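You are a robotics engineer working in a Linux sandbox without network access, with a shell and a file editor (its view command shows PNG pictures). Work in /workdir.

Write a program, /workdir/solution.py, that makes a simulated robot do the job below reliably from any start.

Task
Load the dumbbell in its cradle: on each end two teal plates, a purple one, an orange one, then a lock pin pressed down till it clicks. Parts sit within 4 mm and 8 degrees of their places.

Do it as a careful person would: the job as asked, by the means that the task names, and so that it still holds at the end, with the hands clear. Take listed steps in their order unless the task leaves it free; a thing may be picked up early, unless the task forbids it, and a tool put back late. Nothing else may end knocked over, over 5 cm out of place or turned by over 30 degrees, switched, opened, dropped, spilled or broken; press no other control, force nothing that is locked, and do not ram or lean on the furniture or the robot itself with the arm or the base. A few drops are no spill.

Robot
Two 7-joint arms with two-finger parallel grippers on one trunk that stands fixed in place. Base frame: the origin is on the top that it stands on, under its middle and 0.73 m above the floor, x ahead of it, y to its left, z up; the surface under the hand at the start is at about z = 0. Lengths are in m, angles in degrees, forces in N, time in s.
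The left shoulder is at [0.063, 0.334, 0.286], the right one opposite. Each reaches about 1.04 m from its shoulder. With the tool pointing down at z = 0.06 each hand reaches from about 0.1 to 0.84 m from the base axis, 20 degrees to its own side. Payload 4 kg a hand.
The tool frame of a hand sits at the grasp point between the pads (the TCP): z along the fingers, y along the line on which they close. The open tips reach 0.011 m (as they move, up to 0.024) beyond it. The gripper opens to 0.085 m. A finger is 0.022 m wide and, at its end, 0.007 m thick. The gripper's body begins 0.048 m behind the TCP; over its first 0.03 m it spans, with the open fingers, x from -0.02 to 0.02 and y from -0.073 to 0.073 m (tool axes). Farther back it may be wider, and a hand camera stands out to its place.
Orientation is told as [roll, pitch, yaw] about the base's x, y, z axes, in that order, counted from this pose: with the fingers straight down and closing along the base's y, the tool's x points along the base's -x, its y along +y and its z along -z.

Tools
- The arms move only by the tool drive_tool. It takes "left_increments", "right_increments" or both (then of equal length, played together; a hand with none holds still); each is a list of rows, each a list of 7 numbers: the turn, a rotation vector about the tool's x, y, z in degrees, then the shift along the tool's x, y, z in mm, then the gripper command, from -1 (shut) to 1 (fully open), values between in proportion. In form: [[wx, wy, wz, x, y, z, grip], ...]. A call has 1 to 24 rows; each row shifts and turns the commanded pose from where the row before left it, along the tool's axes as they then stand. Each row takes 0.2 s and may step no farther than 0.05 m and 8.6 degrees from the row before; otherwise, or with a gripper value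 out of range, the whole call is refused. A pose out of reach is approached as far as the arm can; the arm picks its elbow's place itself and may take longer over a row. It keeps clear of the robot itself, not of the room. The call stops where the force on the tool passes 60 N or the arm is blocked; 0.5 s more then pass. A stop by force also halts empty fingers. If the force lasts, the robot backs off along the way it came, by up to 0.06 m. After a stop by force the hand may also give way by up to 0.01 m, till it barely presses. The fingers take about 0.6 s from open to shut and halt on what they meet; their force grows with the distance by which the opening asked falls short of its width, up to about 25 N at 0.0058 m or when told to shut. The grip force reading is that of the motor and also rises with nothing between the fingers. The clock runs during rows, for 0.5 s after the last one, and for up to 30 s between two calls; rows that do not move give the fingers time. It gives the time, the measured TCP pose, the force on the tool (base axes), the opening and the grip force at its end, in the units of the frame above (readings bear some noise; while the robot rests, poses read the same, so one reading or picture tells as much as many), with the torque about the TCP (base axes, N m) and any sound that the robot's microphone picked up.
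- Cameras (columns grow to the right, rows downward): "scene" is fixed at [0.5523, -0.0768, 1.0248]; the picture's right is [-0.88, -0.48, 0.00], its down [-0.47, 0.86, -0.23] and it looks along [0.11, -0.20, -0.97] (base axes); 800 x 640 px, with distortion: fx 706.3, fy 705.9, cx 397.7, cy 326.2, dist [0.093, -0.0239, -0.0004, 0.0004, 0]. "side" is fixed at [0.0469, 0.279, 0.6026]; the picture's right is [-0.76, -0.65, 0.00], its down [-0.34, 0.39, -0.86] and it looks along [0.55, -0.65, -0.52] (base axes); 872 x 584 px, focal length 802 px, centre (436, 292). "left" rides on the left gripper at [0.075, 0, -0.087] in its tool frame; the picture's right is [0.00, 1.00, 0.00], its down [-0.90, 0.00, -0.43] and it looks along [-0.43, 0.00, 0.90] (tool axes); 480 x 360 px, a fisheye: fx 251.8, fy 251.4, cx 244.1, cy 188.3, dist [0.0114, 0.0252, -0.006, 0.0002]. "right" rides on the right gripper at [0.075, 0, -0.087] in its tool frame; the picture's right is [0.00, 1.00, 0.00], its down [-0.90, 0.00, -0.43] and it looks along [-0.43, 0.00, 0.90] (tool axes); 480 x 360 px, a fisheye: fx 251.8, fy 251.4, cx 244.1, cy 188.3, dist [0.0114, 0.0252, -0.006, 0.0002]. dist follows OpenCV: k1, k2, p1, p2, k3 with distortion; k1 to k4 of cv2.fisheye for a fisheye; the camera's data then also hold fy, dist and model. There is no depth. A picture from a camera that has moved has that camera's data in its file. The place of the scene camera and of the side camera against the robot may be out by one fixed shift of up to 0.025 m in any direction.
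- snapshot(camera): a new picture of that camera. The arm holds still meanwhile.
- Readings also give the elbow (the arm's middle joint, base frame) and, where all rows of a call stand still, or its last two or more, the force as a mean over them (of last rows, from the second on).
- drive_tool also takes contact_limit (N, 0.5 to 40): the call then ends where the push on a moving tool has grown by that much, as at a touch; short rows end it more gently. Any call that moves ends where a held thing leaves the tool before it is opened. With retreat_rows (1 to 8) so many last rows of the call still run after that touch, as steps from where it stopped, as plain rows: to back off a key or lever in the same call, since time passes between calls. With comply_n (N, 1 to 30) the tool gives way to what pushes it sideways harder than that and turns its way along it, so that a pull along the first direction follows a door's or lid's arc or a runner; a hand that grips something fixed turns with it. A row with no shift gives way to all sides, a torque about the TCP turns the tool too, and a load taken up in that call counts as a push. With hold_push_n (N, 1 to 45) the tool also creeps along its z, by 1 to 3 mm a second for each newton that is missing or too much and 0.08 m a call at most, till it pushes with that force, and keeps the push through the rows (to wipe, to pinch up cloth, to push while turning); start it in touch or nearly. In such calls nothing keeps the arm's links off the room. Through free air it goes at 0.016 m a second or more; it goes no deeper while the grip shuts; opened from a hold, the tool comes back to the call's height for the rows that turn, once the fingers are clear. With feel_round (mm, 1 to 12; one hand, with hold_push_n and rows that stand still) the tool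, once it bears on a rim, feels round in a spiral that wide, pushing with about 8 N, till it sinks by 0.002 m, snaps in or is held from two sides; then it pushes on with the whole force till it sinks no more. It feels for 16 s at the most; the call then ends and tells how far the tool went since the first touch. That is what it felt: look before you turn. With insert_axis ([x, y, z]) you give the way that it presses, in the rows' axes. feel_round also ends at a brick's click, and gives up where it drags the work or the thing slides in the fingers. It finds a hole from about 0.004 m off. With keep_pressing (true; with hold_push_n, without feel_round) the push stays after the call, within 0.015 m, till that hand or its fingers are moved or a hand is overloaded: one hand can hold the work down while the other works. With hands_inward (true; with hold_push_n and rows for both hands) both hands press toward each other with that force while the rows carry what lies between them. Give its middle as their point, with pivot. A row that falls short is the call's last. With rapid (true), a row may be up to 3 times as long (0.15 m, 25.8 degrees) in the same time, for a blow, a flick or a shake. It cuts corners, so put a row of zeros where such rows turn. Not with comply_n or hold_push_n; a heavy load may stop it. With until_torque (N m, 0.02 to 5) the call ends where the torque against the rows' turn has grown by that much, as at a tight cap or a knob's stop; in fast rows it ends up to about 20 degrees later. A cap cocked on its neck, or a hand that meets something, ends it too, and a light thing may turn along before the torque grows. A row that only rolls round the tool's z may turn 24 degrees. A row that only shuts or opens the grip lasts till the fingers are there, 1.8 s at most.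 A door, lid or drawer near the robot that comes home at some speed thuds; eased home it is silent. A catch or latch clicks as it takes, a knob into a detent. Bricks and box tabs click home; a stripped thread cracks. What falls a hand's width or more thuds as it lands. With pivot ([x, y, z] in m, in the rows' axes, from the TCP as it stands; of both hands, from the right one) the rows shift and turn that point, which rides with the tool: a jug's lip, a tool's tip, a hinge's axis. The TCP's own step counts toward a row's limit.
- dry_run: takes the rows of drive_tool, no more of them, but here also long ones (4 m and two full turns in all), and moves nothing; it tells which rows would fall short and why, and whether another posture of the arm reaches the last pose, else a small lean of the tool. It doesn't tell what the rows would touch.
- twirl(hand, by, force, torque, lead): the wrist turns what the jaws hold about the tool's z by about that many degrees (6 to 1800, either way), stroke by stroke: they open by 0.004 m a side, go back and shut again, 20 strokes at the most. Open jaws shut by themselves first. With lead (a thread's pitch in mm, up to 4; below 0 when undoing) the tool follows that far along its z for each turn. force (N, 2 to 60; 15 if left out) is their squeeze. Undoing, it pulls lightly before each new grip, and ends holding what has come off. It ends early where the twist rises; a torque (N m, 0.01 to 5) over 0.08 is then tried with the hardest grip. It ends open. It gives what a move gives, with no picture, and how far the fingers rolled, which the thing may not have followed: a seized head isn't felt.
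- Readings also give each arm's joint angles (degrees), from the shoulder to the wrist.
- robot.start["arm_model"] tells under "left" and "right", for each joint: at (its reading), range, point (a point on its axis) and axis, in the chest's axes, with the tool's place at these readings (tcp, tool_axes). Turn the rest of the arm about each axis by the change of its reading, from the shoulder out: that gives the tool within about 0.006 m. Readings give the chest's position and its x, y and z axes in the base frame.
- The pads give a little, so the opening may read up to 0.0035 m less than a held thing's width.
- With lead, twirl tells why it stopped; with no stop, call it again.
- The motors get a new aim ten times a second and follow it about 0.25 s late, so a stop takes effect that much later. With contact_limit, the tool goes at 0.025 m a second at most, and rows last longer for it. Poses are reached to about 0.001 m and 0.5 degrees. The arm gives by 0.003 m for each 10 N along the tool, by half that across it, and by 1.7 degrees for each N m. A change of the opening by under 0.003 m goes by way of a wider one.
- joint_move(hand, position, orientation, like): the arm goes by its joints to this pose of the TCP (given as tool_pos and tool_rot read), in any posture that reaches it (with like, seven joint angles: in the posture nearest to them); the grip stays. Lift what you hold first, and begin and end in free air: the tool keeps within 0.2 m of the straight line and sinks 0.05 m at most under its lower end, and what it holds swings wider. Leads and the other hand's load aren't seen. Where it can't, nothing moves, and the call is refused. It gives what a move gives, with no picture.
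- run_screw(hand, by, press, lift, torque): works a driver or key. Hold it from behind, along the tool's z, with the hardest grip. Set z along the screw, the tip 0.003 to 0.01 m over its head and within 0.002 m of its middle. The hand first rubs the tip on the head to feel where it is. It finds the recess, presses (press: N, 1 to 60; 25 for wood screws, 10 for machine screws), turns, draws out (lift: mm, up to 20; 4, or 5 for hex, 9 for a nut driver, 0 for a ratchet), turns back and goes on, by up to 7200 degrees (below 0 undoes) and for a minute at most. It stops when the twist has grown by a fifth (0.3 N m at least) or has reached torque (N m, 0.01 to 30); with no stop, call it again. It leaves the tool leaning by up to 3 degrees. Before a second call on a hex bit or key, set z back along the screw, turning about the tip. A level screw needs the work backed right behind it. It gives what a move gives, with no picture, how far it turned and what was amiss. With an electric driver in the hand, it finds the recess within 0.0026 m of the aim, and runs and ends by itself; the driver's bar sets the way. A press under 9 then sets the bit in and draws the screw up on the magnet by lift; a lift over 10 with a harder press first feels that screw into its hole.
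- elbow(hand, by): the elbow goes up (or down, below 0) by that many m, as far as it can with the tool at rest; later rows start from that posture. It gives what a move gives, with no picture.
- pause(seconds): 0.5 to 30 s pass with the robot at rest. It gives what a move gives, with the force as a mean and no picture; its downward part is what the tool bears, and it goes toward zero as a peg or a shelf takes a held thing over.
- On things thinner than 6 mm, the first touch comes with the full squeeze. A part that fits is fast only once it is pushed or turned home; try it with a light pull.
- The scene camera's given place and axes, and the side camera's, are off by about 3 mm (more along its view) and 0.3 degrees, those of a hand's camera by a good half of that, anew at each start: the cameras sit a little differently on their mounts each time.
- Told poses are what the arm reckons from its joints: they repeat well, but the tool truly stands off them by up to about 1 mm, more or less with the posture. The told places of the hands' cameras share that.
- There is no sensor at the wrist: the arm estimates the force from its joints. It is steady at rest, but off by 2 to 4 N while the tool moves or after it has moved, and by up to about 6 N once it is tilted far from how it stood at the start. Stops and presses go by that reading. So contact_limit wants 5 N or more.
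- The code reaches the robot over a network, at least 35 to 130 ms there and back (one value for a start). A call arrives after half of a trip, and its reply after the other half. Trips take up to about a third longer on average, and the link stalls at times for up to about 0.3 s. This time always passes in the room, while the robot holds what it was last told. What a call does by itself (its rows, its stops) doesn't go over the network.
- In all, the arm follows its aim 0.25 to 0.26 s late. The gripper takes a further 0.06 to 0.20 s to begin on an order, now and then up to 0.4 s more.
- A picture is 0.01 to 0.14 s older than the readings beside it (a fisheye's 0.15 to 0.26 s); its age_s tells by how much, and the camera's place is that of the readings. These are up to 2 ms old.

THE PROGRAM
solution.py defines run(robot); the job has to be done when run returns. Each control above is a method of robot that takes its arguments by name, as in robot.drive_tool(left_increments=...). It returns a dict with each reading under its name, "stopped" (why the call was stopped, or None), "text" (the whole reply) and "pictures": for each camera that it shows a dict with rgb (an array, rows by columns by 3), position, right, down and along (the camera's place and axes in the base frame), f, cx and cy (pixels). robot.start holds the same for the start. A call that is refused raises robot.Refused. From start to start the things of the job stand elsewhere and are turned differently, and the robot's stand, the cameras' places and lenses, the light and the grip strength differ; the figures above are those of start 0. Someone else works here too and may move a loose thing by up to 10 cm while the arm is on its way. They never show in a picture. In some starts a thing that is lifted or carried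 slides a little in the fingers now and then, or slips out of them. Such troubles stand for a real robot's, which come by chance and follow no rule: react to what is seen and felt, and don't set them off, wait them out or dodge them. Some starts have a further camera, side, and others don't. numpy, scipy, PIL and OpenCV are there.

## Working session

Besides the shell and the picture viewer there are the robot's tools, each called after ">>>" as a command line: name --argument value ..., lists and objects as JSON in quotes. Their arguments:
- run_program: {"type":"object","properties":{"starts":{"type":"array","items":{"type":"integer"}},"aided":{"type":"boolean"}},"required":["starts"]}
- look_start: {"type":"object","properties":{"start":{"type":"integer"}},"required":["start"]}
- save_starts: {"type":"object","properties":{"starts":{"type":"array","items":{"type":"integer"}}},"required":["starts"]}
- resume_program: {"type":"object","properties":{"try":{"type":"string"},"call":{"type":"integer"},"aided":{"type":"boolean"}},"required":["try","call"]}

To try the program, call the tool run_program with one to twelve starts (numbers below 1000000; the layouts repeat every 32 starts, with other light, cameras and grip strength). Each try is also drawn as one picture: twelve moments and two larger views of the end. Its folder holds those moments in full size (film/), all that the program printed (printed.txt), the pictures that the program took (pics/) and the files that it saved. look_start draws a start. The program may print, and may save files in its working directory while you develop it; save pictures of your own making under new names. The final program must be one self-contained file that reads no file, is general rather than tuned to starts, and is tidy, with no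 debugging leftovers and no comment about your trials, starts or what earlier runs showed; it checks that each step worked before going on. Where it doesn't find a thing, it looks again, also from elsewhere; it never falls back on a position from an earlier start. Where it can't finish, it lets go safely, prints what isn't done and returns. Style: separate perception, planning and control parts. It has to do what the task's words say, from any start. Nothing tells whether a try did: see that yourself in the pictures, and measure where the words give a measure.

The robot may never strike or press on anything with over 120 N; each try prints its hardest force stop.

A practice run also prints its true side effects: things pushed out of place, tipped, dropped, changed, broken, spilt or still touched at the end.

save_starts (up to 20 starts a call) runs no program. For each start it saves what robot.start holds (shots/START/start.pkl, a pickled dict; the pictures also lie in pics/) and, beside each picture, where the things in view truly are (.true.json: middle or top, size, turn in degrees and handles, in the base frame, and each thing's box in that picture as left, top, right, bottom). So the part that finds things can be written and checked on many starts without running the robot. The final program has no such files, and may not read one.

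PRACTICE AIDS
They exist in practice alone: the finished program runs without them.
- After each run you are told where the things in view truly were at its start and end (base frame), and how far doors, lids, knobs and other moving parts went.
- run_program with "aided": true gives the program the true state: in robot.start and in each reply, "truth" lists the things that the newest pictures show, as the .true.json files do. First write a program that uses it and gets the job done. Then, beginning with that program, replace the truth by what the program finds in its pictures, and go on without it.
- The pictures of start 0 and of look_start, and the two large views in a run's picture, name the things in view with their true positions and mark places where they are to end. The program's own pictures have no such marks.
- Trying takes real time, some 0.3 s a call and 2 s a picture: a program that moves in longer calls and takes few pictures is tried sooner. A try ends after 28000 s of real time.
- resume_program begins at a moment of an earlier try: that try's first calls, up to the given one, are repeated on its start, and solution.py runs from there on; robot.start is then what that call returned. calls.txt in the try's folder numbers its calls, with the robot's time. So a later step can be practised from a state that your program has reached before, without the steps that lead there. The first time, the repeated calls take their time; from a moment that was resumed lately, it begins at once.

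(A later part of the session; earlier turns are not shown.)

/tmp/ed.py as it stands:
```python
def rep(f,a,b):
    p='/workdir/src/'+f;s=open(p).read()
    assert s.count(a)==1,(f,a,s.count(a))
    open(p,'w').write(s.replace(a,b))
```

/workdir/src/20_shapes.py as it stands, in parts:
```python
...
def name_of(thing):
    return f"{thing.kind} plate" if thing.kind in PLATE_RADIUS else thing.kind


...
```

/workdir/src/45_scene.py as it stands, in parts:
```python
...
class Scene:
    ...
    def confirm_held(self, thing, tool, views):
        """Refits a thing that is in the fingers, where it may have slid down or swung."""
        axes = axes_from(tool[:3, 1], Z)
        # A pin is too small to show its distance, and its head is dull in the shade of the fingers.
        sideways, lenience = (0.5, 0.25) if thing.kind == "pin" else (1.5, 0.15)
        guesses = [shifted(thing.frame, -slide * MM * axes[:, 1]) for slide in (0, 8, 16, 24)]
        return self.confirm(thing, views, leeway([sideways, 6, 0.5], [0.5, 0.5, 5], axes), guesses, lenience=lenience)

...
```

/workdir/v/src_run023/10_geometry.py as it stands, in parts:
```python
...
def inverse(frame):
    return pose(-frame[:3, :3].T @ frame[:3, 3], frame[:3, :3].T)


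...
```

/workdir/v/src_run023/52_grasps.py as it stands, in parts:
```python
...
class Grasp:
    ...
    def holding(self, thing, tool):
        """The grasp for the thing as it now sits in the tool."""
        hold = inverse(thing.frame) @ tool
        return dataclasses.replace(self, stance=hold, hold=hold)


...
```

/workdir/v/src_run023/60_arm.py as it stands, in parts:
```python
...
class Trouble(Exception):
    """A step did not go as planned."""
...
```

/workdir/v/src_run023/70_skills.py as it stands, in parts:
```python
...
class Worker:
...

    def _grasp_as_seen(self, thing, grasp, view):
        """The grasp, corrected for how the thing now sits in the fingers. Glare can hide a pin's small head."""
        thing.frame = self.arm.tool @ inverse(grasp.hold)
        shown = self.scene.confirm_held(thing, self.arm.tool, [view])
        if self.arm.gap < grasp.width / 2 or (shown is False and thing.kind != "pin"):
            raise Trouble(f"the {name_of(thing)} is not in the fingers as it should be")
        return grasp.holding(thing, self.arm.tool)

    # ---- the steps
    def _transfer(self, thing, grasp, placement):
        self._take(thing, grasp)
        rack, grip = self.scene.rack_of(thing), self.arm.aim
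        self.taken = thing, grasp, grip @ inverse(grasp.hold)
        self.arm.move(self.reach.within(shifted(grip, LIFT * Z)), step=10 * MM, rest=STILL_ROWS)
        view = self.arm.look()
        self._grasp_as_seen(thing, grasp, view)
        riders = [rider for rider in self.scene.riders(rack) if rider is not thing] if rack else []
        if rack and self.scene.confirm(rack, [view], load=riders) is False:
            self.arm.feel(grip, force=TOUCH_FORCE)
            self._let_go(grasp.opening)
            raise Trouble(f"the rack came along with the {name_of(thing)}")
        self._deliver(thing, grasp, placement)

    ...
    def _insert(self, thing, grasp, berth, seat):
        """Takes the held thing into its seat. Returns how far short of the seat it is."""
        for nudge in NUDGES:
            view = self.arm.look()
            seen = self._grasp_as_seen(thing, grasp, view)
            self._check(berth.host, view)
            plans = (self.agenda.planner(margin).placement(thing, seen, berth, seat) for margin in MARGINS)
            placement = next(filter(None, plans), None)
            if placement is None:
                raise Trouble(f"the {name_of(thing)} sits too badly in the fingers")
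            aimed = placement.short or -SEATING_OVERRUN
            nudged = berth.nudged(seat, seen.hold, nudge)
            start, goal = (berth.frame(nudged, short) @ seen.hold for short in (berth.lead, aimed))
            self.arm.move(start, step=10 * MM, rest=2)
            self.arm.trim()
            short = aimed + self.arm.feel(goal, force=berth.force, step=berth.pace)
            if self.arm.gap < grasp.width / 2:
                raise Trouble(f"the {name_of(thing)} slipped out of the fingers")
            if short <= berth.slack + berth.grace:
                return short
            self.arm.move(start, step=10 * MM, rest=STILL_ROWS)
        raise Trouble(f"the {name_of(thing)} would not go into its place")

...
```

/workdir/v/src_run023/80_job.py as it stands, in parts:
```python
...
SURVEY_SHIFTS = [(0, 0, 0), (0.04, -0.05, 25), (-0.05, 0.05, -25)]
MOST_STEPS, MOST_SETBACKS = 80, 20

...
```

```bash
cd /workdir; cat src/45_scene.py
```

```text
# ======================================================================================
# Perception, part 3: what is where on the bench
# ======================================================================================

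# The things of the job in the order in which they are looked for: how many there are, and
# the least rating and the least agreement with the outline at which one counts as found.
# The cradle is found before the camera is calibrated, so its outline need not agree.
KIT = {"cradle": (1, 0.55, 0.0), "rack": (2, 0.75, 0.3), "teal": (4, 0.4, 0.5), "purple": (2, 0.35, 0.5),
       "orange": (2, 0.3, 0.45), "bar": (1, 0.6, 0.33), "rest": (1, 0.4, 0.58), "pin": (2, 0.45, 0.5)}
LEAST_OUTLINE = 12
# How near to the cradle's middle the leaflet may stand, and from where on the hand keeps out in any case.
NEAREST_FOOT, FARTHEST_FOOT = pose(-42 * MM * Y), pose(-125 * MM * Y)


def darkness(views, others, centres, normals, step):
    """Summed over the views: how much darker each centre is than the surface a step to either side."""
    total = np.zeros(len(centres))
    for view in views:
        facing = np.clip(((unit(view.eye - centres) * normals).sum(1) - 0.3) / 0.4, 0, 1)
        seen = view.sees(centres, [*others, *view.blockers])
        left, middle, right = (View.sample(view.map("light"), view.project(centres + side * step))
                               for side in (-1, 0, 1))
        total += seen * facing * (np.clip(np.minimum(left, right) - middle, -0.05, 0.6) - 0.04)
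    return total


def hole_roll(bar, views, others):
    """The least turn about its axis that brings the bar's pin holes to where the views show them.

    None if they show no holes.
    """
    rolls = np.arange(-180, 180, 3.0)
    ups = np.array([turn(bar.axis, roll) @ bar.frame[:3, 2] for roll in rolls])
    dark = sum(darkness(views, others, bar.position + end * PIN_HOLE * bar.axis + SLEEVE_RADIUS * ups,
                        ups, 6 * MM * bar.axis) for end in ENDS)
    dark = ndimage.gaussian_filter1d(dark + np.roll(dark, len(rolls) // 2), 2, mode="wrap")
    return wrapped(rolls[dark.argmax()], 180) if dark.max() > 0.4 else None


def unevenness(bar, views, others):
    """How uneven the sides and the bottoms of the bar's blocks look.

    They are plain if the bar's frame is the right way up; if not, they show a chamfer or the lettering.
    """
    total = 0.0
    for view, end in itertools.product(views, ENDS):
        xs, side, bottom = end * np.linspace(36, 46, 8), np.linspace(-4, 12, 9), np.linspace(-4, 4, 7)
        for normal, face in ((Y, lattice(xs, [14], side)), (-Y, lattice(xs, [-14], side)),
                             (-Z, lattice(xs, bottom, [-14]))):
            points = apply(bar.frame, face)
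            facing = unit(view.eye - points.mean(0)) @ bar.frame[:3, :3] @ normal
            seen = view.sees(points, [*others, *view.blockers])
            if facing > 0.6 and seen.mean() > 0.7:
                light = View.sample(view.map("light"), view.project(points[seen]))
                total += np.minimum(np.abs(light - np.median(light)), 0.2).mean() - 0.04
    return total


def read_direction(rack, views):
    """Turns the rack's frame round if the hole in its block shows at the other end."""
    ends = apply(rack.frame, RACK_HOLE * [[1, 1, 1], [-1, 1, 1]])
    dark = darkness(views, [], ends, np.array([Z, Z]), 7 * MM * rack.frame[:3, 1])
    if dark[1] > dark[0] + 0.8:
        rack.frame = turned(rack.frame, Z, 180)


def shaft_contrast(pin, views, others):
    """Summed over the views: how well they show a grey strip that runs from the pin's head and ends at its tip."""
    points, total = apply(pin.frame, lattice((*range(11, 32, 2), 39, 42, 45), [0], [0])), 0.0
    for view in views:
        towards = unit(view.eye - pin.position)
        strips = points[:, None] + np.outer((-5, 5, -1.5, 0, 1.5), MM * unit(np.cross(pin.axis, towards)))
        colours = View.sample(view.rgb, view.project(strips))
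        light = np.log(colours.sum(-1) + 0.05)
        ridge = np.maximum(light[:, 2:].max(1) - light[:, :2].max(1), light[:, :2].min(1) - light[:, 2:].min(1))
        middle = colours[:, 2:].mean(1)
        strip = np.clip(ridge / 0.25, 0, 1) * (np.ptp(middle, axis=1) < 0.2 * middle.mean(1))
        strip *= view.sees(points + SHAFT_RADIUS * towards, [pin, *others, *view.blockers])
        total += max(strip[:-3].mean() - strip[-3:].mean() / 2, 0)
    return total


def reversed_pin(pin):
    return pin.at(pin.frame @ pose([0, 0, 0], turn(Z, 180)))


def points_backward(pin, views, others):
    """Whether the shaft shows on the other side of the head, whose outline is the same both ways."""
    return shaft_contrast(reversed_pin(pin), views, others) > shaft_contrast(pin, views, others) + 0.5


def leaflet_foot(view, cradle):
    """A line, in the cradle's frame, a little before the edge on which the bright leaflet stands."""
    lines = np.array([pose(y * MM * Y, turn(Z, yaw)) for y in range(-240, -62) for yaw in np.arange(-24, 24, 0.5)])
    placed = cradle.frame @ lines
    points = lattice(range(-200, 101, 6), (-3, 3), [0]) @ placed[:, :3, :3].transpose(0, 2, 1) + placed[:, None, :3, 3]
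    light = View.sample(view.map("light"), view.project(points))
    steps = np.clip(light[:, 0::2] - light[:, 1::2], -0.05, 0.1).mean(1)
    best = (steps + 0.1 * lines[:, 1, 3]).argmax()
    return lines[best] @ pose(12 * MM * Y) if steps[best] > 0.06 else NEAREST_FOOT


def pocket(rack, slot, colour):
    """The frame of a plate that stands in this slot of the rack."""
    return rack.frame @ pose([slot * MM, 0, RACK_FLOOR + PLATE_RADIUS[colour]])


def is_upright(pin):
    return angle_between(pin.axis, -Z) < 30


def lies_flat(thing):
    """Whether it is a plate with one face on the bench."""
    return (thing.kind in PLATE_RADIUS and abs(thing.axis[2]) > 0.995
            and thing.position[2] < PLATE_THICKNESS[thing.kind] / 2 + 2.5 * MM)


def mated(first, second):
    """Whether one of the two passes through the other, or lies in its notches."""
    pair = {"plate" if thing.kind in PLATE_RADIUS else thing.kind: thing for thing in (first, second)}
    if pair.keys() == {"rack", "pin"}:
        return (angle_between(pair["pin"].axis, -Z) < 20
                and np.hypot(*(apply(pair["rack"].frame, RACK_HOLE) - pair["pin"].position)[:2]) < 7 * MM)
    return "bar" in pair and len(pair) == 2 and "rack" not in pair


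def usual_leeway(thing, shift, angle):
    """The freedom of a thing whose height is known already."""
    if thing.kind in FURNITURE:
        return leeway([shift, shift, 0], [0, 0, angle])
    if lies_flat(thing):
        return leeway([shift, shift, 0], 0)
    if thing.kind == "bar":
        return leeway([shift, shift, 0.3], [0, 0.3, angle], axes_along(thing.axis))
    return leeway([shift, shift, 0.3], [1, 1, angle])


def displace(things, frame):
    """Moves the things as one, so that the first comes into the frame."""
    motion = frame @ np.linalg.inv(things[0].frame)
    for thing in things:
        thing.frame = motion @ thing.frame


class Scene:
    """The things found so far."""

    def __init__(self):
        self.things = []
        self.clicked = []               # the pins that were pressed home
        self.calibrated = False
        self.leaflet_foot = NEAREST_FOOT
        self.top_odds = {}              # for a bar: how much speaks for its frame being the right way up

    def of(self, *kinds):
        return [thing for thing in self.things if thing.kind in kinds]

    def one(self, kind):
        return self.of(kind)[0]

    def without(self, *things):
        return [thing for thing in self.things if thing not in things]

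    def forget(self, *things):
        self.things = self.without(*things)

    def missing(self):
        return [kind for kind, (count, _, _) in KIT.items() if len(self.of(kind)) < count]

    def backdrops(self, cradle):
        """The rooms behind the cradle that the hand keeps out of, cut back behind any part that has rolled there."""
        points = np.vstack([cradle.position, *(part.skin for part in self.of("pin", *PLATE_RADIUS))])
        for frame in (cradle.frame @ self.leaflet_foot, cradle.frame @ FARTHEST_FOOT):
            local = apply(inverse(frame), points)
            cut = -local[local @ (Y + BACKDROP_SLOPE * Z) < 0, 1].min(initial=0)
            yield Thing("backdrop", backdrop_shape(round(cut / MM)), frame)

    def _expectation(self, thing):
        """The leeway of a thing that was left alone, and a guess of its frame. A pocket sets a plate's heading."""
        rack = thing.kind in PLATE_RADIUS and self.rack_of(thing)
        if not rack:
            return usual_leeway(thing, 3, 4), [thing.frame]
        askew = wrapped(bearing(thing.axis) - bearing(rack.axis), 180)
        return usual_leeway(thing, 3, 0.5), [turned(thing.frame, Z, -askew)]

    def confirm(self, thing, views, allowed=None, guesses=None, load=(), lenience=0.0):
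        """Refits the thing, from its own frame or the best of some guesses; its load moves along.

        True if the views show it about there, False if they don't, None if it is out of their sight.
        """
        if allowed is None:
            allowed, guesses = self._expectation(thing)
        others, found, least = self.without(thing), [], KIT[thing.kind][2] - lenience
        for frame in guesses or [thing.frame]:
            trial = thing.at(frame)
            fit([trial], views, [allowed], others)
            share, length = agreement(trial, views, others)
            if length >= LEAST_OUTLINE and share >= least:
                found.append(((share - 0.25) * length, trial.frame))
        if not found:
            share, length = agreement(thing, views, others)
            return None if length < LEAST_OUTLINE else bool(share >= least)
        displace([thing, *load], max(found, key=lambda entry: entry[0])[1])
        return not (thing.kind == "pin" and points_backward(thing, views, others))

    def confirm_held(self, thing, tool, views):
        """Refits a thing that is in the fingers, where it may have slid down or swung."""
        axes = axes_from(tool[:3, 1], Z)
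        # A pin is too small to show its distance, and its head is dull in the shade of the fingers.
        sideways, lenience = (0.5, 0.25) if thing.kind == "pin" else (1.5, 0.15)
        guesses = [shifted(thing.frame, -slide * MM * axes[:, 1]) for slide in (0, 8, 16, 24)]
        return self.confirm(thing, views, leeway([sideways, 6, 0.5], [0.5, 0.5, 5], axes), guesses, lenience=lenience)

    def examine_bar(self, views):
        """Refits the bar in all its freedoms. Returns whether it is clear by now where its top is."""
        bar = self.one("bar")
        others = self.without(bar)
        self.confirm(bar, views, leeway(4, [0, 3, 3], bar.frame[:3, :3]))
        roll = hole_roll(bar, views, others)
        if roll is None:
            return False
        bar.frame = turned(bar.frame, bar.axis, roll)
        both = [bar.at(turned(bar.frame, bar.axis, half)) for half in (0, 180)]
        for trial in both:
            fit([trial], views, [leeway(0.3, [10, 0, 0], trial.frame[:3, :3])], others, (4, 3, 2))
        odds = self.top_odds.get(bar, 0) + unevenness(both[1], views, others) - unevenness(both[0], views, others)
        odds += Dumbbell(self).top_odds_by_height()
        bar.frame, self.top_odds[bar] = both[int(odds < 0)].frame, abs(odds)
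        return abs(odds) > 0.25

    def _overlaps(self, thing, depth=3.5 * MM):
        """Whether the thing would stand in the bench or in another thing."""
        points = thing.skin
        for other in self.without(thing):
            distances = other.distances(points, MM)
            deep = (distances < -depth).any()
            wide = thing.kind != "pin" and (distances < -MM).sum() > len(points) / 12
            if (deep or wide) and not mated(thing, other):
                return True
            if other.kind == thing.kind and np.linalg.norm(other.position - thing.position) < 8 * MM:
                return True
        return points[:, 2].min() < -depth

    def _floats(self, thing):
        """Whether nothing would bear the thing. That is known only once all that could bear it is found."""
        if set(self.missing()) - {thing.kind, "pin"}:
            return False
        return all(other.clearance(thing.skin, 6 * MM) > 5 * MM for other in (BENCH, *self.things))

    def _likely_places(self, kind):
        """Frames in which a thing of this kind would be at home."""
        racks, ends = self.of("rack"), list(itertools.product(self.of("bar"), ENDS))
        if kind == "pin":
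            mouths = [apply(rack.frame, RACK_HOLE) for rack in racks]
            mouths += [apply(bar.frame, pin_mouth(end)) + rise * Z for bar, end in ends for rise in PIN_RISES]
            return [pose(mouth + PIN_HEAD / 2 * Z, axes_along(-Z)) for mouth in mouths]
        if kind in PLATE_RADIUS:
            return ([pocket(rack, slot, kind) for rack in racks for slot in RACK_SLOTS]
                    + [bar.frame @ pose([end * along, 0, -PLATE_SAG]) for bar, end in ends
                       for along in np.arange(plate_place(0), BAR_END, 6 * MM)])
        if kind == "bar":
            return [shifted(cradle.frame, SEAT_HEIGHT * Z) for cradle in self.of("cradle")]
        return []

    def _fitted(self, kind, frame, views, at_home):
        """The thing fitted from this frame on, and how well it agrees with the views."""
        thing = make(kind, frame)
        if at_home or kind in FURNITURE:
            allowed = usual_leeway(thing, 4, 4)
        else:
            allowed = leeway(5, [0, 4, 4], frame[:3, :3]) if kind == "bar" else leeway(5, 12)
        fit([thing], views, [allowed], self.things)
        if kind == "pin" and points_backward(thing, views, self.things):
            thing = reversed_pin(thing)
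            fit([thing], views, [allowed], self.things)
        if lies_flat(thing):
            thing.frame = pose(np.r_[thing.position[:2], PLATE_THICKNESS[kind] / 2], axes_along(Z))
            fit([thing], views, [usual_leeway(thing, 3, 0)], self.things)
        if kind == "rack":
            read_direction(thing, views)
        if kind == "cradle" and thing.axis[0] < 0:
            thing.frame = turned(thing.frame, Z, 180)
        share, length = agreement(thing, views, self.things)
        possible = length >= LEAST_OUTLINE and not self._overlaps(thing) and not self._floats(thing)
        return thing, share * possible, (share - 0.5) * length if possible else -np.inf

    def _pin_variants(self, frame, search):
        """The same head with its shaft pointing in the likeliest directions."""
        frames = np.array([pose(frame[:3, 3], axes) for axes in attitudes((0, 30, -90, 90), 360, 15)])
        chosen = []
        for variant in frames[np.argsort(-search.rate("pin", frames))]:
            if (len(chosen) < 6 and all(angle_between(variant[:3, 0], other[:3, 0]) > 35 for other in chosen)
                    and not self._overlaps(make("pin", variant), 7 * MM)):
                chosen.append(variant)
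        return chosen or [frame]

    def _find(self, kind, views, search):
        count, least_rating, least_share = KIT[kind]
        for postures in (None, *POSTURES[kind]):
            wanted, at_home = count - len(self.of(kind)), postures is None
            if not wanted:
                return
            if at_home:
                offers = [(frame, search.rate(kind, frame[None])[0]) for frame in self._likely_places(kind)]
            else:
                offers = [(frame, rating) for frame, rating in search.candidates(kind, postures, 12)
                          if kind == "pin" or not self._overlaps(make(kind, frame), 7 * MM)][:wanted + 3]
            found = []
            for frame, rating in offers:
                if rating >= least_rating:
                    frames = self._pin_variants(frame, search) if kind == "pin" and not at_home else [frame]
                    thing, share, _ = max((self._fitted(kind, variant, views, at_home) for variant in frames),
                                          key=lambda result: result[2])
                    found.append((share + rating / 2, share, thing))
            for _, share, thing in sorted(found, key=lambda entry: -entry[0]):
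                if len(self.of(kind)) < count and share >= least_share and not self._overlaps(thing):
                    self.things.append(thing)
                    search.add(thing)

    def calibrate(self, views):
        """Corrects the camera's place by the things whose heights are known; for good once they are many."""
        known = self.of("cradle", "rack") + [plate for plate in self.of(*PLATE_RADIUS) if self.rack_of(plate)]
        fit(known, views, [usual_leeway(thing, 3, 2) for thing in known], self.things, camera_leeway=leeway(2, 0.2))
        self.calibrated = len(known) > 8

    def rack_of(self, thing):
        """The rack in whose pocket or block the thing stands, if any."""
        for rack in self.of("rack") if thing.kind in ("pin", *PLATE_RADIUS) else ():
            homes = ([apply(rack.frame, RACK_HOLE) + PIN_HEAD / 2 * Z] if thing.kind == "pin" else
                     [pocket(rack, slot, thing.kind)[:3, 3] for slot in RACK_SLOTS])
            if np.linalg.norm(homes - thing.position, axis=1).min() < 8 * MM:
                return rack
        return None

    def riders(self, rack):
        """The plates and pins that the rack carries."""
        return [thing for thing in self.of("pin", *PLATE_RADIUS)
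                if (np.abs(apply(inverse(rack.frame), thing.position)) < rack.shape.high)[:2].all()]

    def update(self, views, low, high):
        """Drops the things that the views contradict, and looks for the missing ones in an area."""
        calibrating = not self.calibrated
        gone, fixed = [], self.of("cradle")
        if self.of("bar") and (dumbbell := Dumbbell(self)).seated:
            fixed += [dumbbell.bar, *dumbbell.parts()]
            gone += dumbbell.refit(views, dumbbell.outer_parts())
        gone += [thing for thing in self.without(*fixed) if self.confirm(thing, views) is False]
        self.forget(*gone)
        if not self.missing():
            return
        search = Search(views, low, high)
        for thing in self.things:
            search.add(thing)
        for kind in KIT:
            self._find(kind, views, search)
            if calibrating and self.of("cradle") and kind in ("cradle", "teal", "orange"):
                self.calibrate(views)
```

```bash
cd /workdir; cat dev/trace.py; cat dev/build.py; ls dev; cat dev/t_yaw.py
```

```text
def _wrap(cls,name,before=None,after=None):
    f=getattr(cls,name)
    def g(self,*a,**k):
        c=before(self,*a,**k) if before else None
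        r=f(self,*a,**k)
        if after: after(self,r,c,*a,**k)
        return r
    setattr(cls,name,g)
def _mm(v): return np.round(np.asarray(v)*1e3,1).tolist()
_KINDS={'large weight plate':'teal','medium weight plate':'purple','small weight plate':'orange','dumbbell bar':'bar','lock pin':'pin','bar rest':'rest','plate rack':'rack'}
def _err(t):
    T=_SHOTS[-1].get('truth') if _SHOTS else None
    c=[x for x in T or [] if _KINDS.get(x['name'])==t.kind]
    if not c: return ''
    m=t.position+{'pin':.013*t.axis,'rest':.0185*Z,'rack':.019*Z}.get(t.kind,0)
    x=min(c,key=lambda x:np.linalg.norm(m-x['centre']))
    return 'err %s tilt %s'%(_mm(m-x['centre']),x['tilt'])
def _ydesc(r,t): return 'y%.0f l%.0f'%(r._lean_and_yaw(t)[1],lean_of(t))
def _b_perform(self,step):
    t=step[0];d=''
    if isinstance(step,Transfer):
        p=step.placement;d='-> %s %s|%s short %.0f cost %.1f'%(p.berth.host.kind,_ydesc(self.reach,t.frame@step.grasp.stance),_ydesc(self.reach,p.berth.frame(p.seat)@step.grasp.hold),p.short*1e3,step.grasp.cost)
    _log('STEP',type(step).__name__,t.kind,_mm(t.position),d,'cpu %.0f'%_tm.process_time())
    _NOTES.append(('step',len(_SHOTS),[(x.kind,x.frame.copy()) for x in self.scene.things],self.arm.camera.correction.copy(),list(self.agenda.rack_homes)))
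_wrap(Worker,'perform',_b_perform)
def _b_confirm(self,t,views,*a,**k):
    _NOTES.append(('confirm',len(_SHOTS),[(x.kind,x.frame.copy()) for x in self.things],views[0].camera.correction.copy(),self.things.index(t)));return t.frame.copy()
def _a_confirm(self,r,c,t,views,*a,**k):
    sh,L=agreement(t,views,self.without(t))
    _log('    confirm',t.kind,r,'a%.2f/%.0f'%(sh,L),'moved',_mm(t.position-c[:3,3]),'%.1fdeg'%separation(c,t.frame)[1],_err(t))
_wrap(Scene,'confirm',_b_confirm,_a_confirm)
def _a_update(self,r,c,views,*a):
    _log('SURVEY missing',self.missing(),' | '.join('%s %s %s'%(t.kind,np.round(t.position*1e3).astype(int).tolist(),('ax%s'%t.axis.round(2).tolist()) if t.kind in('pin','bar') else '') for t in self.things),'cpu %.0f'%_tm.process_time())
    _NOTES.append(('survey',len(_SHOTS),[(x.kind,x.frame.copy()) for x in self.things],views[0].camera.correction.copy(),len(views)))
_wrap(Scene,'update',None,_a_update)
_wrap(Scene,'examine_bar',None,lambda self,r,c,*a:_log('    examine_bar',r,'roll %.0f'%Dumbbell(self).roll,'offset',_mm(Dumbbell(self).offset),_err(self.one('bar'))))
_wrap(Arm,'feel',None,lambda self,r,c,*a,**k:_log('    feel short %.1f'%(r*1e3)))
import glob,sys
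parts=[open(f).read().strip('\n') for f in sorted(glob.glob('/workdir/src/*.py'))]
s='\n\n\n'.join(parts)+'\n'
for f in sys.argv[1:]:
    if f!='--dev': s+='\n'+open(f).read()
if '--dev' in sys.argv: s+=open('/workdir/dev/hooks.py').read()
open('/workdir/solution.py','w').write(s)
compile(s,'solution.py','exec');print(len(s.split('\n')),'lines')
build.py
cam.py
drops.py
e1.py
e2.py
e3.py
e4.py
e_lib.py
e_views.py
ed.py
hooks.py
lg.sh
lib.py
mk_pins.py
mk_truth.py
mont.py
t_bar.py
t_cal.py
t_cam.py
t_cam2.py
t_drop.py
t_f2.py
t_find.py
t_grip.py
t_held.py
t_hole.py
t_hover.py
t_leaf.py
t_links.py
t_low.py
t_pin.py
t_pins.py
t_plan.py
t_prof.py
t_q.py
t_rec.py
t_roll.py
t_roll2.py
t_search.py
t_shaft.py
t_shape.py
t_stuck.py
t_survey.py
t_v.py
t_yaw.py
tools_a.py
trace.py
v1.py
v10.py
v11.py
v2.py
v3.py
v4.py
v5.py
v6.py
v7.py
v8.py
v9.py
x_base.py
x_drop.py
x_flat.py
# replays the hover check of plates in racks: position and yaw error against the truth
exec(open('/workdir/dev/lib.py').read())
from multiprocessing import Pool
def one(run):
    S=run_shots(run);N=notes(run);out=[]
    for a,n in zip(N,N[1:]):
        if a[0]=='step' and n[0]=='confirm':
            sc=scene_of(n[2]);t=sc.things[n[4]]
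            if t.kind in PLATE_RADIUS and sc.rack_of(t):
                p=S[n[1]-1];v=view_of(p,n[3]);r=sc.confirm(t,[v]);e,x=err_to(t,p['truth'] or [])
                if x: out.append((run,t.kind,r,abs(e@t.axis),np.linalg.norm(e),abs(wrapped(bearing(t.axis)-x['yaw']-90,180)),agreement(t,[v],sc.without(t))[0]))
    return out
if __name__=='__main__':
    runs=[os.path.basename(d) for r in sys.argv[1:] for d in sorted(glob.glob('/workdir/runs/%s*'%r)) if '241' not in d]
    with Pool(2) as p: O=sum(p.map(one,runs),[])
    for k in PLATE_RADIUS:
        A=np.array([o[3:] for o in O if o[1]==k]);q=lambda c:np.percentile(A[:,c],[50,90,100]).round(1)
        print(k,len(A),'rejected',sum(o[2] is False for o in O if o[1]==k),'axial',q(0),'pos',q(1),'yaw',q(2),'agree min',np.sort(A[:,3])[:4].round(2))
```

```bash
cd /workdir; cat src/56_agenda.py; cat dev/hooks.py
```

```text
# ======================================================================================
# Planning, part 4: what to do next
# ======================================================================================

MARGINS = (2.5 * MM, 1.2 * MM, 0.0)


class Agenda:
    """Chooses the next step from the state of the scene."""

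    def __init__(self, reach, scene):
        self.reach, self.scene = reach, scene
        self.rack_homes = []
        self.steps_taken = self.setbacks = self.setbacks_in_a_row = 0
        self._last_place = np.zeros(3)
        self._random = np.random.default_rng(0)

    def planner(self, margin=MARGINS[0]):
        things = itertools.chain(self.scene.things, *map(self.scene.backdrops, self.scene.of("cradle")))
        return Planner(self.reach, things, margin, lambda: min(self.setbacks, 3) * self._random.random())

    def next_step(self):
        """The first step that can be done, with as wide a margin as possible; None if there is none."""
        self.steps_taken += 1
        step = next(filter(None, self._steps([self.planner(margin) for margin in MARGINS])), None)
        if step:
            self._last_place = step.thing.position.copy()
        return step

    def _steps(self, planners):
        """The job's own steps. A loose part is moved for no other gain if it balks, or if they lead nowhere."""
        dumbbell = Dumbbell(self.scene)
        loose = [part for part in self.scene.of(*PLATE_RADIUS, "pin")
                 if part not in dumbbell.parts() and not self.scene.rack_of(part)]
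        if self.setbacks_in_a_row % 3 == 2:
            balking = [part for part in loose if np.linalg.norm(part.position - self._last_place) < 25 * MM]
            for part, planner in itertools.product(balking, planners):
                yield from self._freeing(planner, part)
        for planner in planners:
            yield from self._options(planner)
        wanted = [part for part in loose if part.kind == dumbbell.next_kind()]
        hemmed_in = [part for part in loose if part not in wanted and not self._lies_free(planners[0], part)]
        for part, planner in itertools.product(wanted + hemmed_in, planners):
            yield from self._freeing(planner, part)

    def way_back(self, thing, grasp, origin):
        """Where to put a held thing that cannot go on, standing or lying as it did at its origin."""
        before = thing.at(origin)
        spots = self._free_spots(thing, origin[2, 3] - before.skin[:, 2].min())
        berths = self._free_blocks(thing) if thing.kind == "pin" and is_upright(before) else []
        berths += [] if self.scene.rack_of(before) else [bench_berth([origin])]
        berths += [bench_berth([pose(spot, origin[:3, :3])]) for spot in spots]
        plans = (self.planner(margin).transfer(thing, berth, grasp) for berth in berths for margin in MARGINS)
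        return next(filter(None, plans), None)

    def note_haul(self, rack):
        """Remembers where a rack stood before it was first hauled."""
        if all(rack is not self._rack_from(home) for home in self.rack_homes):
            self.rack_homes.append(rack.frame)

    def undone(self):
        """What is still to do, in words."""
        if not (self.scene.of("cradle") and self.scene.of("bar")):
            return ["the bar or its cradle was not found, so nothing could be checked"]
        dumbbell = Dumbbell(self.scene)
        left = [] if dumbbell.seated else ["the bar is not seated in the cradle"]
        for end, name in ENDS.items():
            if lacking := LOADING_ORDER[len(dumbbell.plates(end)):]:
                left.append(f"the {name} end lacks plates ({', '.join(lacking)})")
            if not dumbbell.in_order(end) or not dumbbell.is_tight(end):
                left.append(f"the plates on the {name} end are not in their places")
            if not dumbbell.is_locked(end):
                left.append(f"the {name} end is not locked")
        return left + ["a rack is not back in its place" for _ in self._strayed_racks()]

    def _options(self, planner):
        dumbbell = Dumbbell(self.scene)
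        if not all(map(dumbbell.in_order, ENDS)):
            return
        for end in ENDS:
            if not dumbbell.is_tight(end):
                yield planner.shove(dumbbell, end) if dumbbell.seated else planner.pull_off(dumbbell, end)
                return
        loose_pins = [pin for pin in self.scene.of("pin") if pin not in map(dumbbell.pin, ENDS)]
        fewest = min(len(dumbbell.plates(end)) for end in ENDS)
        if fewest < len(LOADING_ORDER):
            for pin in loose_pins:
                if (np.abs(apply(inverse(dumbbell.cradle.frame), pin.position)[:2]) < (0.165, 0.075)).all():
                    yield from self._parking(planner, pin)
            if dumbbell.seated:
                yield from self._clearing_for(self._loading, planner, loose_pins)
            else:
                yield from self._clearing_for(self._seating, planner, loose_pins)
            return
        for end, pin in itertools.product(ENDS, loose_pins):
            if not dumbbell.pin(end) and is_upright(pin):
                yield planner.transfer(pin, hole_berth(dumbbell.bar, end))
        for pin in loose_pins:
            yield from self._parking(planner, pin)
        for end in ENDS:
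            if dumbbell.pin(end) and not dumbbell.is_locked(end):
                yield planner.press(dumbbell, end)
        for rack, home in self._strayed_racks():
            riders, shift = self.scene.riders(rack), home[:3, 3] - rack.position
            if planner.slides([rack, *riders], shift):
                yield planner.haul(rack, riders, shift)

    def _clearing_for(self, options, planner, pins):
        """The options; failing those, the parking of a pin that stands in their way."""
        yield from options(planner)
        for gone in (*([pin] for pin in pins), pins):
            if any(options(planner.supposing(gone))):
                for pin in gone:
                    yield from self._parking(planner, pin)

    def _seating(self, planner):
        """The bar into the cradle: a quarter turn at a time if it is rolled, by way of a freer place if hemmed in."""
        dumbbell = Dumbbell(self.scene)
        bar, berths = dumbbell.bar, [cradle_berth(dumbbell.cradle)]
        if dumbbell.roll > (100 if dumbbell.in_cradle else 30):
            berths.append(cradle_berth(dumbbell.cradle, (-90, 90)))
        for berth in berths:
            yield planner.transfer(bar, berth)
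        level = turn(np.cross(Z, bar.axis), 90 - angle_between(bar.axis, Z)) @ bar.frame[:3, :3]
        for spot, yaw in itertools.product(self._free_spots(bar, COLLAR_RADIUS), range(0, 360, 45)):
            moved = bar.at(pose(spot, turn(Z, yaw - bearing(bar.axis)) @ level))
            aside = planner.transfer(bar, bench_berth([moved.frame]))
            if aside and any(planner.supposing([bar], [moved]).transfer(moved, berth) for berth in berths):
                yield aside

    def _loading(self, planner):
        """The next plate onto the lighter end; if it cannot go there at once, it is first put handier."""
        dumbbell = Dumbbell(self.scene)
        end = min(ENDS, key=lambda end: len(dumbbell.plates(end)))
        index = len(dumbbell.plates(end))
        berth = sleeve_berth(dumbbell.bar, end, index)
        entry = berth.frame(berth.seats[0], berth.lead)[:3, 3]
        plates = sorted((plate for plate in self.scene.of(LOADING_ORDER[index]) if plate not in dumbbell.parts()),
                        key=lambda plate: np.linalg.norm(plate.position - entry))
        for plate in plates:
            yield planner.transfer(plate, berth)
            if not self.scene.rack_of(plate) and planner.is_grippable(plate):
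                yield from self._standing_up(planner, plate, berth)
        for plate in plates:
            if self.scene.rack_of(plate):
                yield from self._fetching(planner, self.scene.rack_of(plate), plate, berth)

    def _standing_up(self, planner, plate, berth):
        """A plate that fell badly is stood on its rim at a free spot, from where it can go to the berth."""
        for spot in self._free_spots(plate, PLATE_RADIUS[plate.kind]):
            stood = [plate.at(pose(spot, turn(Z, yaw))) for yaw in range(0, 180, 30)]
            ways = [side * trial.axis for trial in stood for side in (1, -1)
                    if planner.supposing([plate], [trial]).transfer(trial, berth)]
            if ways:
                yield planner.transfer(plate, bench_berth(spun(spot, ways, 15)))

    def _fetching(self, planner, rack, plate, berth):
        """Hauls of a rack, shortest first, after which the plate is well within reach."""
        riders = self.scene.riders(rack)
        nearer = rack.axis * np.sign(rack.axis @ (self.reach.shoulder - rack.position))
        for spare, distance, skew in itertools.product((12 * MM, 3 * MM), np.arange(20, 131, 10) * MM, (0, -20, 20)):
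            way = turn(Z, skew) @ nearer
            moved = {thing: thing.at(shifted(thing.frame, (distance - spare) * way)) for thing in (rack, *riders)}
            if (planner.slides([rack, *riders], distance * way)
                    and planner.supposing(moved, moved.values()).transfer(moved[plate], berth)):
                yield planner.haul(rack, riders, distance * way)

    def _parking(self, planner, pin):
        """The pin into the block of a rack; if it lies badly for that, to a free spot first."""
        if self.scene.rack_of(pin) or not planner.is_grippable(pin):
            return
        berths = self._free_blocks(pin)
        for berth in berths:
            yield planner.transfer(pin, berth)
        if not is_upright(pin):
            ways = sorted(map(heading, range(0, 360, 45)), key=lambda way: angle_between(way, pin.axis))
            for spot, way in itertools.product(self._free_spots(pin, PIN_RADIUS), ways):
                laid = pin.at(pose(spot, axes_along(way)))
                if any(planner.supposing([pin], [laid]).transfer(laid, berth) for berth in berths):
                    yield planner.transfer(pin, bench_berth(spun(spot, [way], 15)))

    def _freeing(self, planner, part):
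        """Moves that give a loose part more room: it is carried clear, or else dragged or pushed out."""
        if part.kind == "pin":
            yield from self._parking(planner, part)
        level = [heading(degrees) for degrees in range(0, 360, 30)]
        postures = ([(PIN_RADIUS, level)] if part.kind == "pin" else
                    [(PLATE_RADIUS[part.kind], level), (PLATE_THICKNESS[part.kind] / 2, [Z, -Z])])
        for height, directions in postures:
            for spot in self._free_spots(part, height):
                yield planner.transfer(part, bench_berth(spun(spot, directions, 15)))
        outward = self._free_spots(part, 0)[0] - part.position
        ways = sorted(map(heading, range(0, 360, 20)), key=lambda way: planner.chance() - way @ unit(outward))
        for way, distance in itertools.product(ways, (60 * MM, 40 * MM, 25 * MM)):
            moved = part.at(shifted(part.frame, distance * way))
            if planner.slides([part], distance * way) and planner.supposing([part], [moved]).is_grippable(moved):
                yield planner.haul(part, [], distance * way) or planner.poke(part, distance * way)

    def _lies_free(self, planner, part):
        room = min(other.clearance(part.skin, 30 * MM) for other in self.scene.without(part))
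        return room > 20 * MM and planner.is_grippable(part)

    def _free_blocks(self, pin):
        """The berths for the pin in the racks that carry no other pin, the nearest first."""
        racks = [rack for rack in self.scene.of("rack")
                 if all(thing.kind != "pin" or thing is pin for thing in self.scene.riders(rack))]
        racks.sort(key=lambda rack: np.linalg.norm(rack.position - self.reach.shoulder))
        return [block_berth(rack) for rack in racks]

    def _free_spots(self, thing, height):
        """A few places over the bench, beside the cradle, that have much room round them."""
        spots = apply(self.scene.one("cradle").frame,
                      lattice((*range(-260, -179, 20), 180, 200), range(0, 121, 20), [height / MM]))
        room = [min(other.clearance(spot[None], 70 * MM) for other in self.scene.without(thing)) for spot in spots]
        chosen = []
        for spot in spots[np.argsort(0.02 * np.linalg.norm(spots - thing.position, axis=1) - room)]:
            if all(np.linalg.norm(spot - other) > 55 * MM for other in (thing.position, *chosen)):
                chosen.append(spot)
        return chosen[:3]

    def _rack_from(self, home):
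        return min(self.scene.of("rack"), key=lambda rack: np.linalg.norm(rack.position - home[:3, 3]))

    def _strayed_racks(self):
        """The racks that were hauled away, each with the frame that it came from."""
        for home in self.rack_homes:
            rack = self._rack_from(home)
            if np.linalg.norm(rack.position - home[:3, 3]) > 12 * MM:
                yield rack, pose(home[:3, 3], rack.frame[:3, :3])

# ---- dev hooks ----
import pickle as _pk, time as _tm, builtins as _bi, traceback as _tb
_SHOTS=[]; _LOG=[]; _NOTES=[]
def _log(*a):
    _LOG.append(' '.join(str(x) for x in a))
    try:
        with open('log.txt','a') as f: f.write(_LOG[-1]+'\n')
    except Exception: pass
def print(*a,**k): _log('>>',*a); _bi.print(*a,**k)
class _Spy:
    def __init__(s,r):
        s._r=r; s.start=r.start; s.Refused=r.Refused; s.state=r.start; s.n=0
        if 'arm_model' not in r.start: s.start['arm_model']=_pk.load(open('/workdir/shots/0/start.pkl','rb'))['arm_model']
    def __getattr__(s,name):
        f=getattr(s._r,name)
        def g(**k):
            r=f(**k); s.n+=1
            if name=='snapshot':
                p=dict(r['pictures'][k['camera']]);p['cam']=k['camera'];p['tag']='%d:%d'%(len(_SHOTS),s.n)
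                p['state']={a:b for a,b in s.state.items() if a not in('pictures','arm_model')};p['truth']=r.get('truth')
                _SHOTS.append(p); _log('  [%d] shot %d %s'%(s.n,len(_SHOTS)-1,k['camera']))
            elif name!='dry_run':
                s.state=r; h='left' if 'left_increments' in k or k.get('hand')=='left' else 'right'
                o={a:b for a,b in k.items() if 'incr' not in a}
                known=('time_s','left','right','chest')
                extra=[l for l in r['text'].split('\n') if not l.startswith(known)]
                more={a:b for a,b in r.items() if not a.startswith(known+('stopped','text','pictures','truth'))}
                _log('  [%d] %s'%(s.n,name[:5]),len(k.get(h+'_increments',[])),o or '','t',r['time_s'],np.round(np.array(r[h+'_tool_pos'])*1e3,1).tolist(),r[h+'_tool_rot'],'F',r[h+'_wrist_force'],'gap',round(r[h+'_finger_gap']*1e3,1),r[h+'_finger_force'],'q',[round(q) for q in r[h+'_joint angles']],*extra,more or '')
            return r
        return g
import os as _os
if _os.path.exists('/workdir/dev/trace.py'): exec(open('/workdir/dev/trace.py').read())
_run=run
def run(robot):
    t=_tm.time()
    try: _run(_Spy(robot))
    except Exception:
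        _log(_tb.format_exc()); _bi.print(_tb.format_exc()[-500:])
    finally:
        _pk.dump(_SHOTS,open('shots.pkl','wb')); _pk.dump(_NOTES,open('notes.pkl','wb')); print('real %.0f s, cpu %.0f s'%(_tm.time()-t,_tm.process_time()))
```

```bash
cd /workdir; cat > /tmp/e.py <<'EOF'
exec(open('/workdir/dev/ed.py').read())
rep('70_skills.py','''    def _grasp_as_seen(self, thing, grasp, view):
        """The grasp, corrected for how the thing now sits in the fingers. Glare can hide a pin's small head."""
        thing.frame = self.arm.tool @ inverse(grasp.hold)
        shown = self.scene.confirm_held(thing, self.arm.tool, [view])
        if self.arm.gap < grasp.width / 2 or (shown is False and thing.kind != "pin"):
            raise Trouble(f"the {name_of(thing)} is not in the fingers as it should be")
        return grasp.holding(thing, self.arm.tool)
''','''    def _check_grip(self, thing, grasp):
        if self.arm.gap < grasp.width / 2:
            raise Trouble(f"the {name_of(thing)} slipped out of the fingers")

    def _refit_held(self, thing, grasp, view):
        """Finds how the thing now sits in the fingers. Returns False if the view does not show it there."""
        self._check_grip(thing, grasp)
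        thing.frame = self.arm.tool @ inverse(grasp.hold)
        return self.scene.confirm_held(thing, self.arm.tool, [view]) is not False
''')
rep('70_skills.py','''        self._grasp_as_seen(thing, grasp, view)
        riders''','''        self._refit_held(thing, grasp, view)
        riders''')
rep('70_skills.py','''            seen = self._grasp_as_seen(thing, grasp, view)
''','''            # Glare can hide a pin's small head, so for a pin the fingers' gap has to do.
            if not self._refit_held(thing, grasp, view) and thing.kind != "pin":
                raise Trouble(f"the {name_of(thing)} is not in the fingers as it should be")
            seen = grasp.holding(thing, self.arm.tool)
''')
rep('70_skills.py','''            if self.arm.gap < grasp.width / 2:
                raise Trouble(f"the {name_of(thing)} slipped out of the fingers")
            if short <=''','''            self._check_grip(thing, grasp)
            if short <=''')
rep('80_job.py','MOST_STEPS, MOST_SETBACKS = 80, 20','MOST_STEPS, MOST_SETBACKS = 80, 16')
EOF
python3 /tmp/e.py; grep -n "_check_grip\|_refit_held\|_grasp_as_seen" src/*.py; cat src/60_arm.py
```

```text
src/70_skills.py:94:    def _check_grip(self, thing, grasp):
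src/70_skills.py:98:    def _refit_held(self, thing, grasp, view):
src/70_skills.py:100:        self._check_grip(thing, grasp)
src/70_skills.py:112:        self._refit_held(thing, grasp, view)
src/70_skills.py:138:            if not self._refit_held(thing, grasp, view) and thing.kind != "pin":
src/70_skills.py:152:            self._check_grip(thing, grasp)
# ======================================================================================
# Control, part 1: one arm
# ======================================================================================

class Trouble(Exception):
    """A step did not go as planned."""


def between(start, end, share):
    return start @ twist_pose(share * pose_twist(inverse(start) @ end))


class Arm:
    """Moves one hand in the base frame. `aim` is the pose last commanded."""

    MAX_ROWS = 24

    def __init__(self, robot, hand):
        self.robot, self.hand = robot, hand
        self.reply = robot.start
        self.reach = Reach(robot.start, hand)
        self.camera = Camera()
        self.aim = self.tool
        self.opening = self.gap
        self._fell_short = False

    def _read(self, name):
        return np.array(self.reply[f"{self.hand}_{name}"], float)

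    @property
    def tool(self):
        axes = Rotation.from_euler("xyz", self._read("tool_rot"), degrees=True).as_matrix()
        return pose(self._read("tool_pos"), axes @ DOWN)

    @property
    def gap(self):
        return float(self._read("finger_gap"))

    @property
    def cramped(self):
        """Whether a move has fallen short in the present posture, or the shoulder has swung over."""
        return self._fell_short or abs(self._read("joint angles")[0]) > 110

    @property
    def heard_click(self):
        return any(sound in str(self.reply.get("heard")) for sound in ("snap", "click"))

    def _row(self, start, end):
        twist = pose_twist(inverse(start) @ end)
        command = np.clip(2 * self.opening / FULL_OPENING - 1, -1, 1)
        return [float(value) for value in (*np.degrees(twist[3:]), *(twist[:3] / MM), command)]

    def _aim_after_stop(self, poses):
        """A stop leaves the aim on the rows' line, as far along as the tool got."""
        tool = self.tool
        passed = [between(start, end, share) for start, end in zip(poses, poses[1:])
                  for share in np.linspace(0, 1, 26)]
        nearest = min(passed, key=lambda frame: np.linalg.norm(frame[:3, 3] - tool[:3, 3]))
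        off, askew = separation(nearest, tool)
        return nearest if off < 3 * MM and askew < 2 else tool

    def _drive(self, poses, **options):
        """Drives through the poses, one row each. Returns why it stopped early, or None."""
        for first in range(0, len(poses), self.MAX_ROWS):
            batch = [self.aim, *poses[first:first + self.MAX_ROWS]]
            rows = [self._row(start, end) for start, end in zip(batch, batch[1:])]
            self.reply = self.robot.drive_tool(**{f"{self.hand}_increments": rows}, **options)
            if self.reply["stopped"]:
                self.aim = self._aim_after_stop(batch)
                return self.reply["stopped"]
            self.aim = batch[-1]
        return None

    def move(self, *waypoints, step=30 * MM, rest=0):
        """Moves through free air, then stands still for some rows."""
        poses = self.reach.path([self.aim, *waypoints], step)
        if not rest and all(np.allclose(frame, self.aim, atol=1e-4) for frame in poses):
            return
        stopped = self._drive(poses + poses[-1:] * rest)
        if stopped:
            raise Trouble(f"the {self.hand} arm was stopped: {stopped}")
        off, askew = separation(self.tool, self.aim)
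        if off > 8 * MM or askew > 4:
            self.aim, self._fell_short = self.tool, True
            raise Trouble(f"the {self.hand} arm fell short by {off / MM:.0f} mm and {askew:.0f} degrees")

    def feel(self, *waypoints, force, step=5 * MM):
        """Moves slowly till it meets that force. Returns how far short of the last waypoint it ended."""
        way = [self.aim, *waypoints]
        self._drive(self.reach.path(way, step, swing=3), contact_limit=force)
        return (way[-1] - self.tool)[:3, 3] @ unit((way[-1] - way[-2])[:3, 3])

    def set_opening(self, opening):
        self.opening = min(opening, FULL_OPENING)
        self._drive([self.aim])

    def unwind(self, tool, posture):
        """Goes to the pose by the joints, into the posture nearest to the given angles."""
        angles = Rotation.from_matrix(tool[:3, :3] @ DOWN).as_euler("xyz", degrees=True)
        self.reply = self.robot.joint_move(hand=self.hand, position=tool[:3, 3].tolist(),
                                           orientation=angles.tolist(), like=list(posture))
        self.aim, self._fell_short = self.tool, False

    def raise_elbow(self):
        """Brings the elbow back up if it has swung aside."""
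        span = self.reach.span(self.tool)
        if angle_between(np.cross(span, self._read("elbow") - self.reach.shoulder), np.cross(span, Z)) > 25:
            self.reply = self.robot.elbow(hand=self.hand, by=0.2)

    def trim(self):
        """At rest, takes up half of the lag between aim and tool; the rest is friction, which varies."""
        self.aim = between(self.aim, self.tool, 0.5)

    def look(self):
        """A picture from the hand's camera; the arm has to be at rest."""
        self.trim()
        picture = self.robot.snapshot(camera=self.hand)["pictures"][self.hand]
        return View(picture, self.camera, [Thing("gripper", gripper_shape(round(self.gap / MM)), self.tool)])
```

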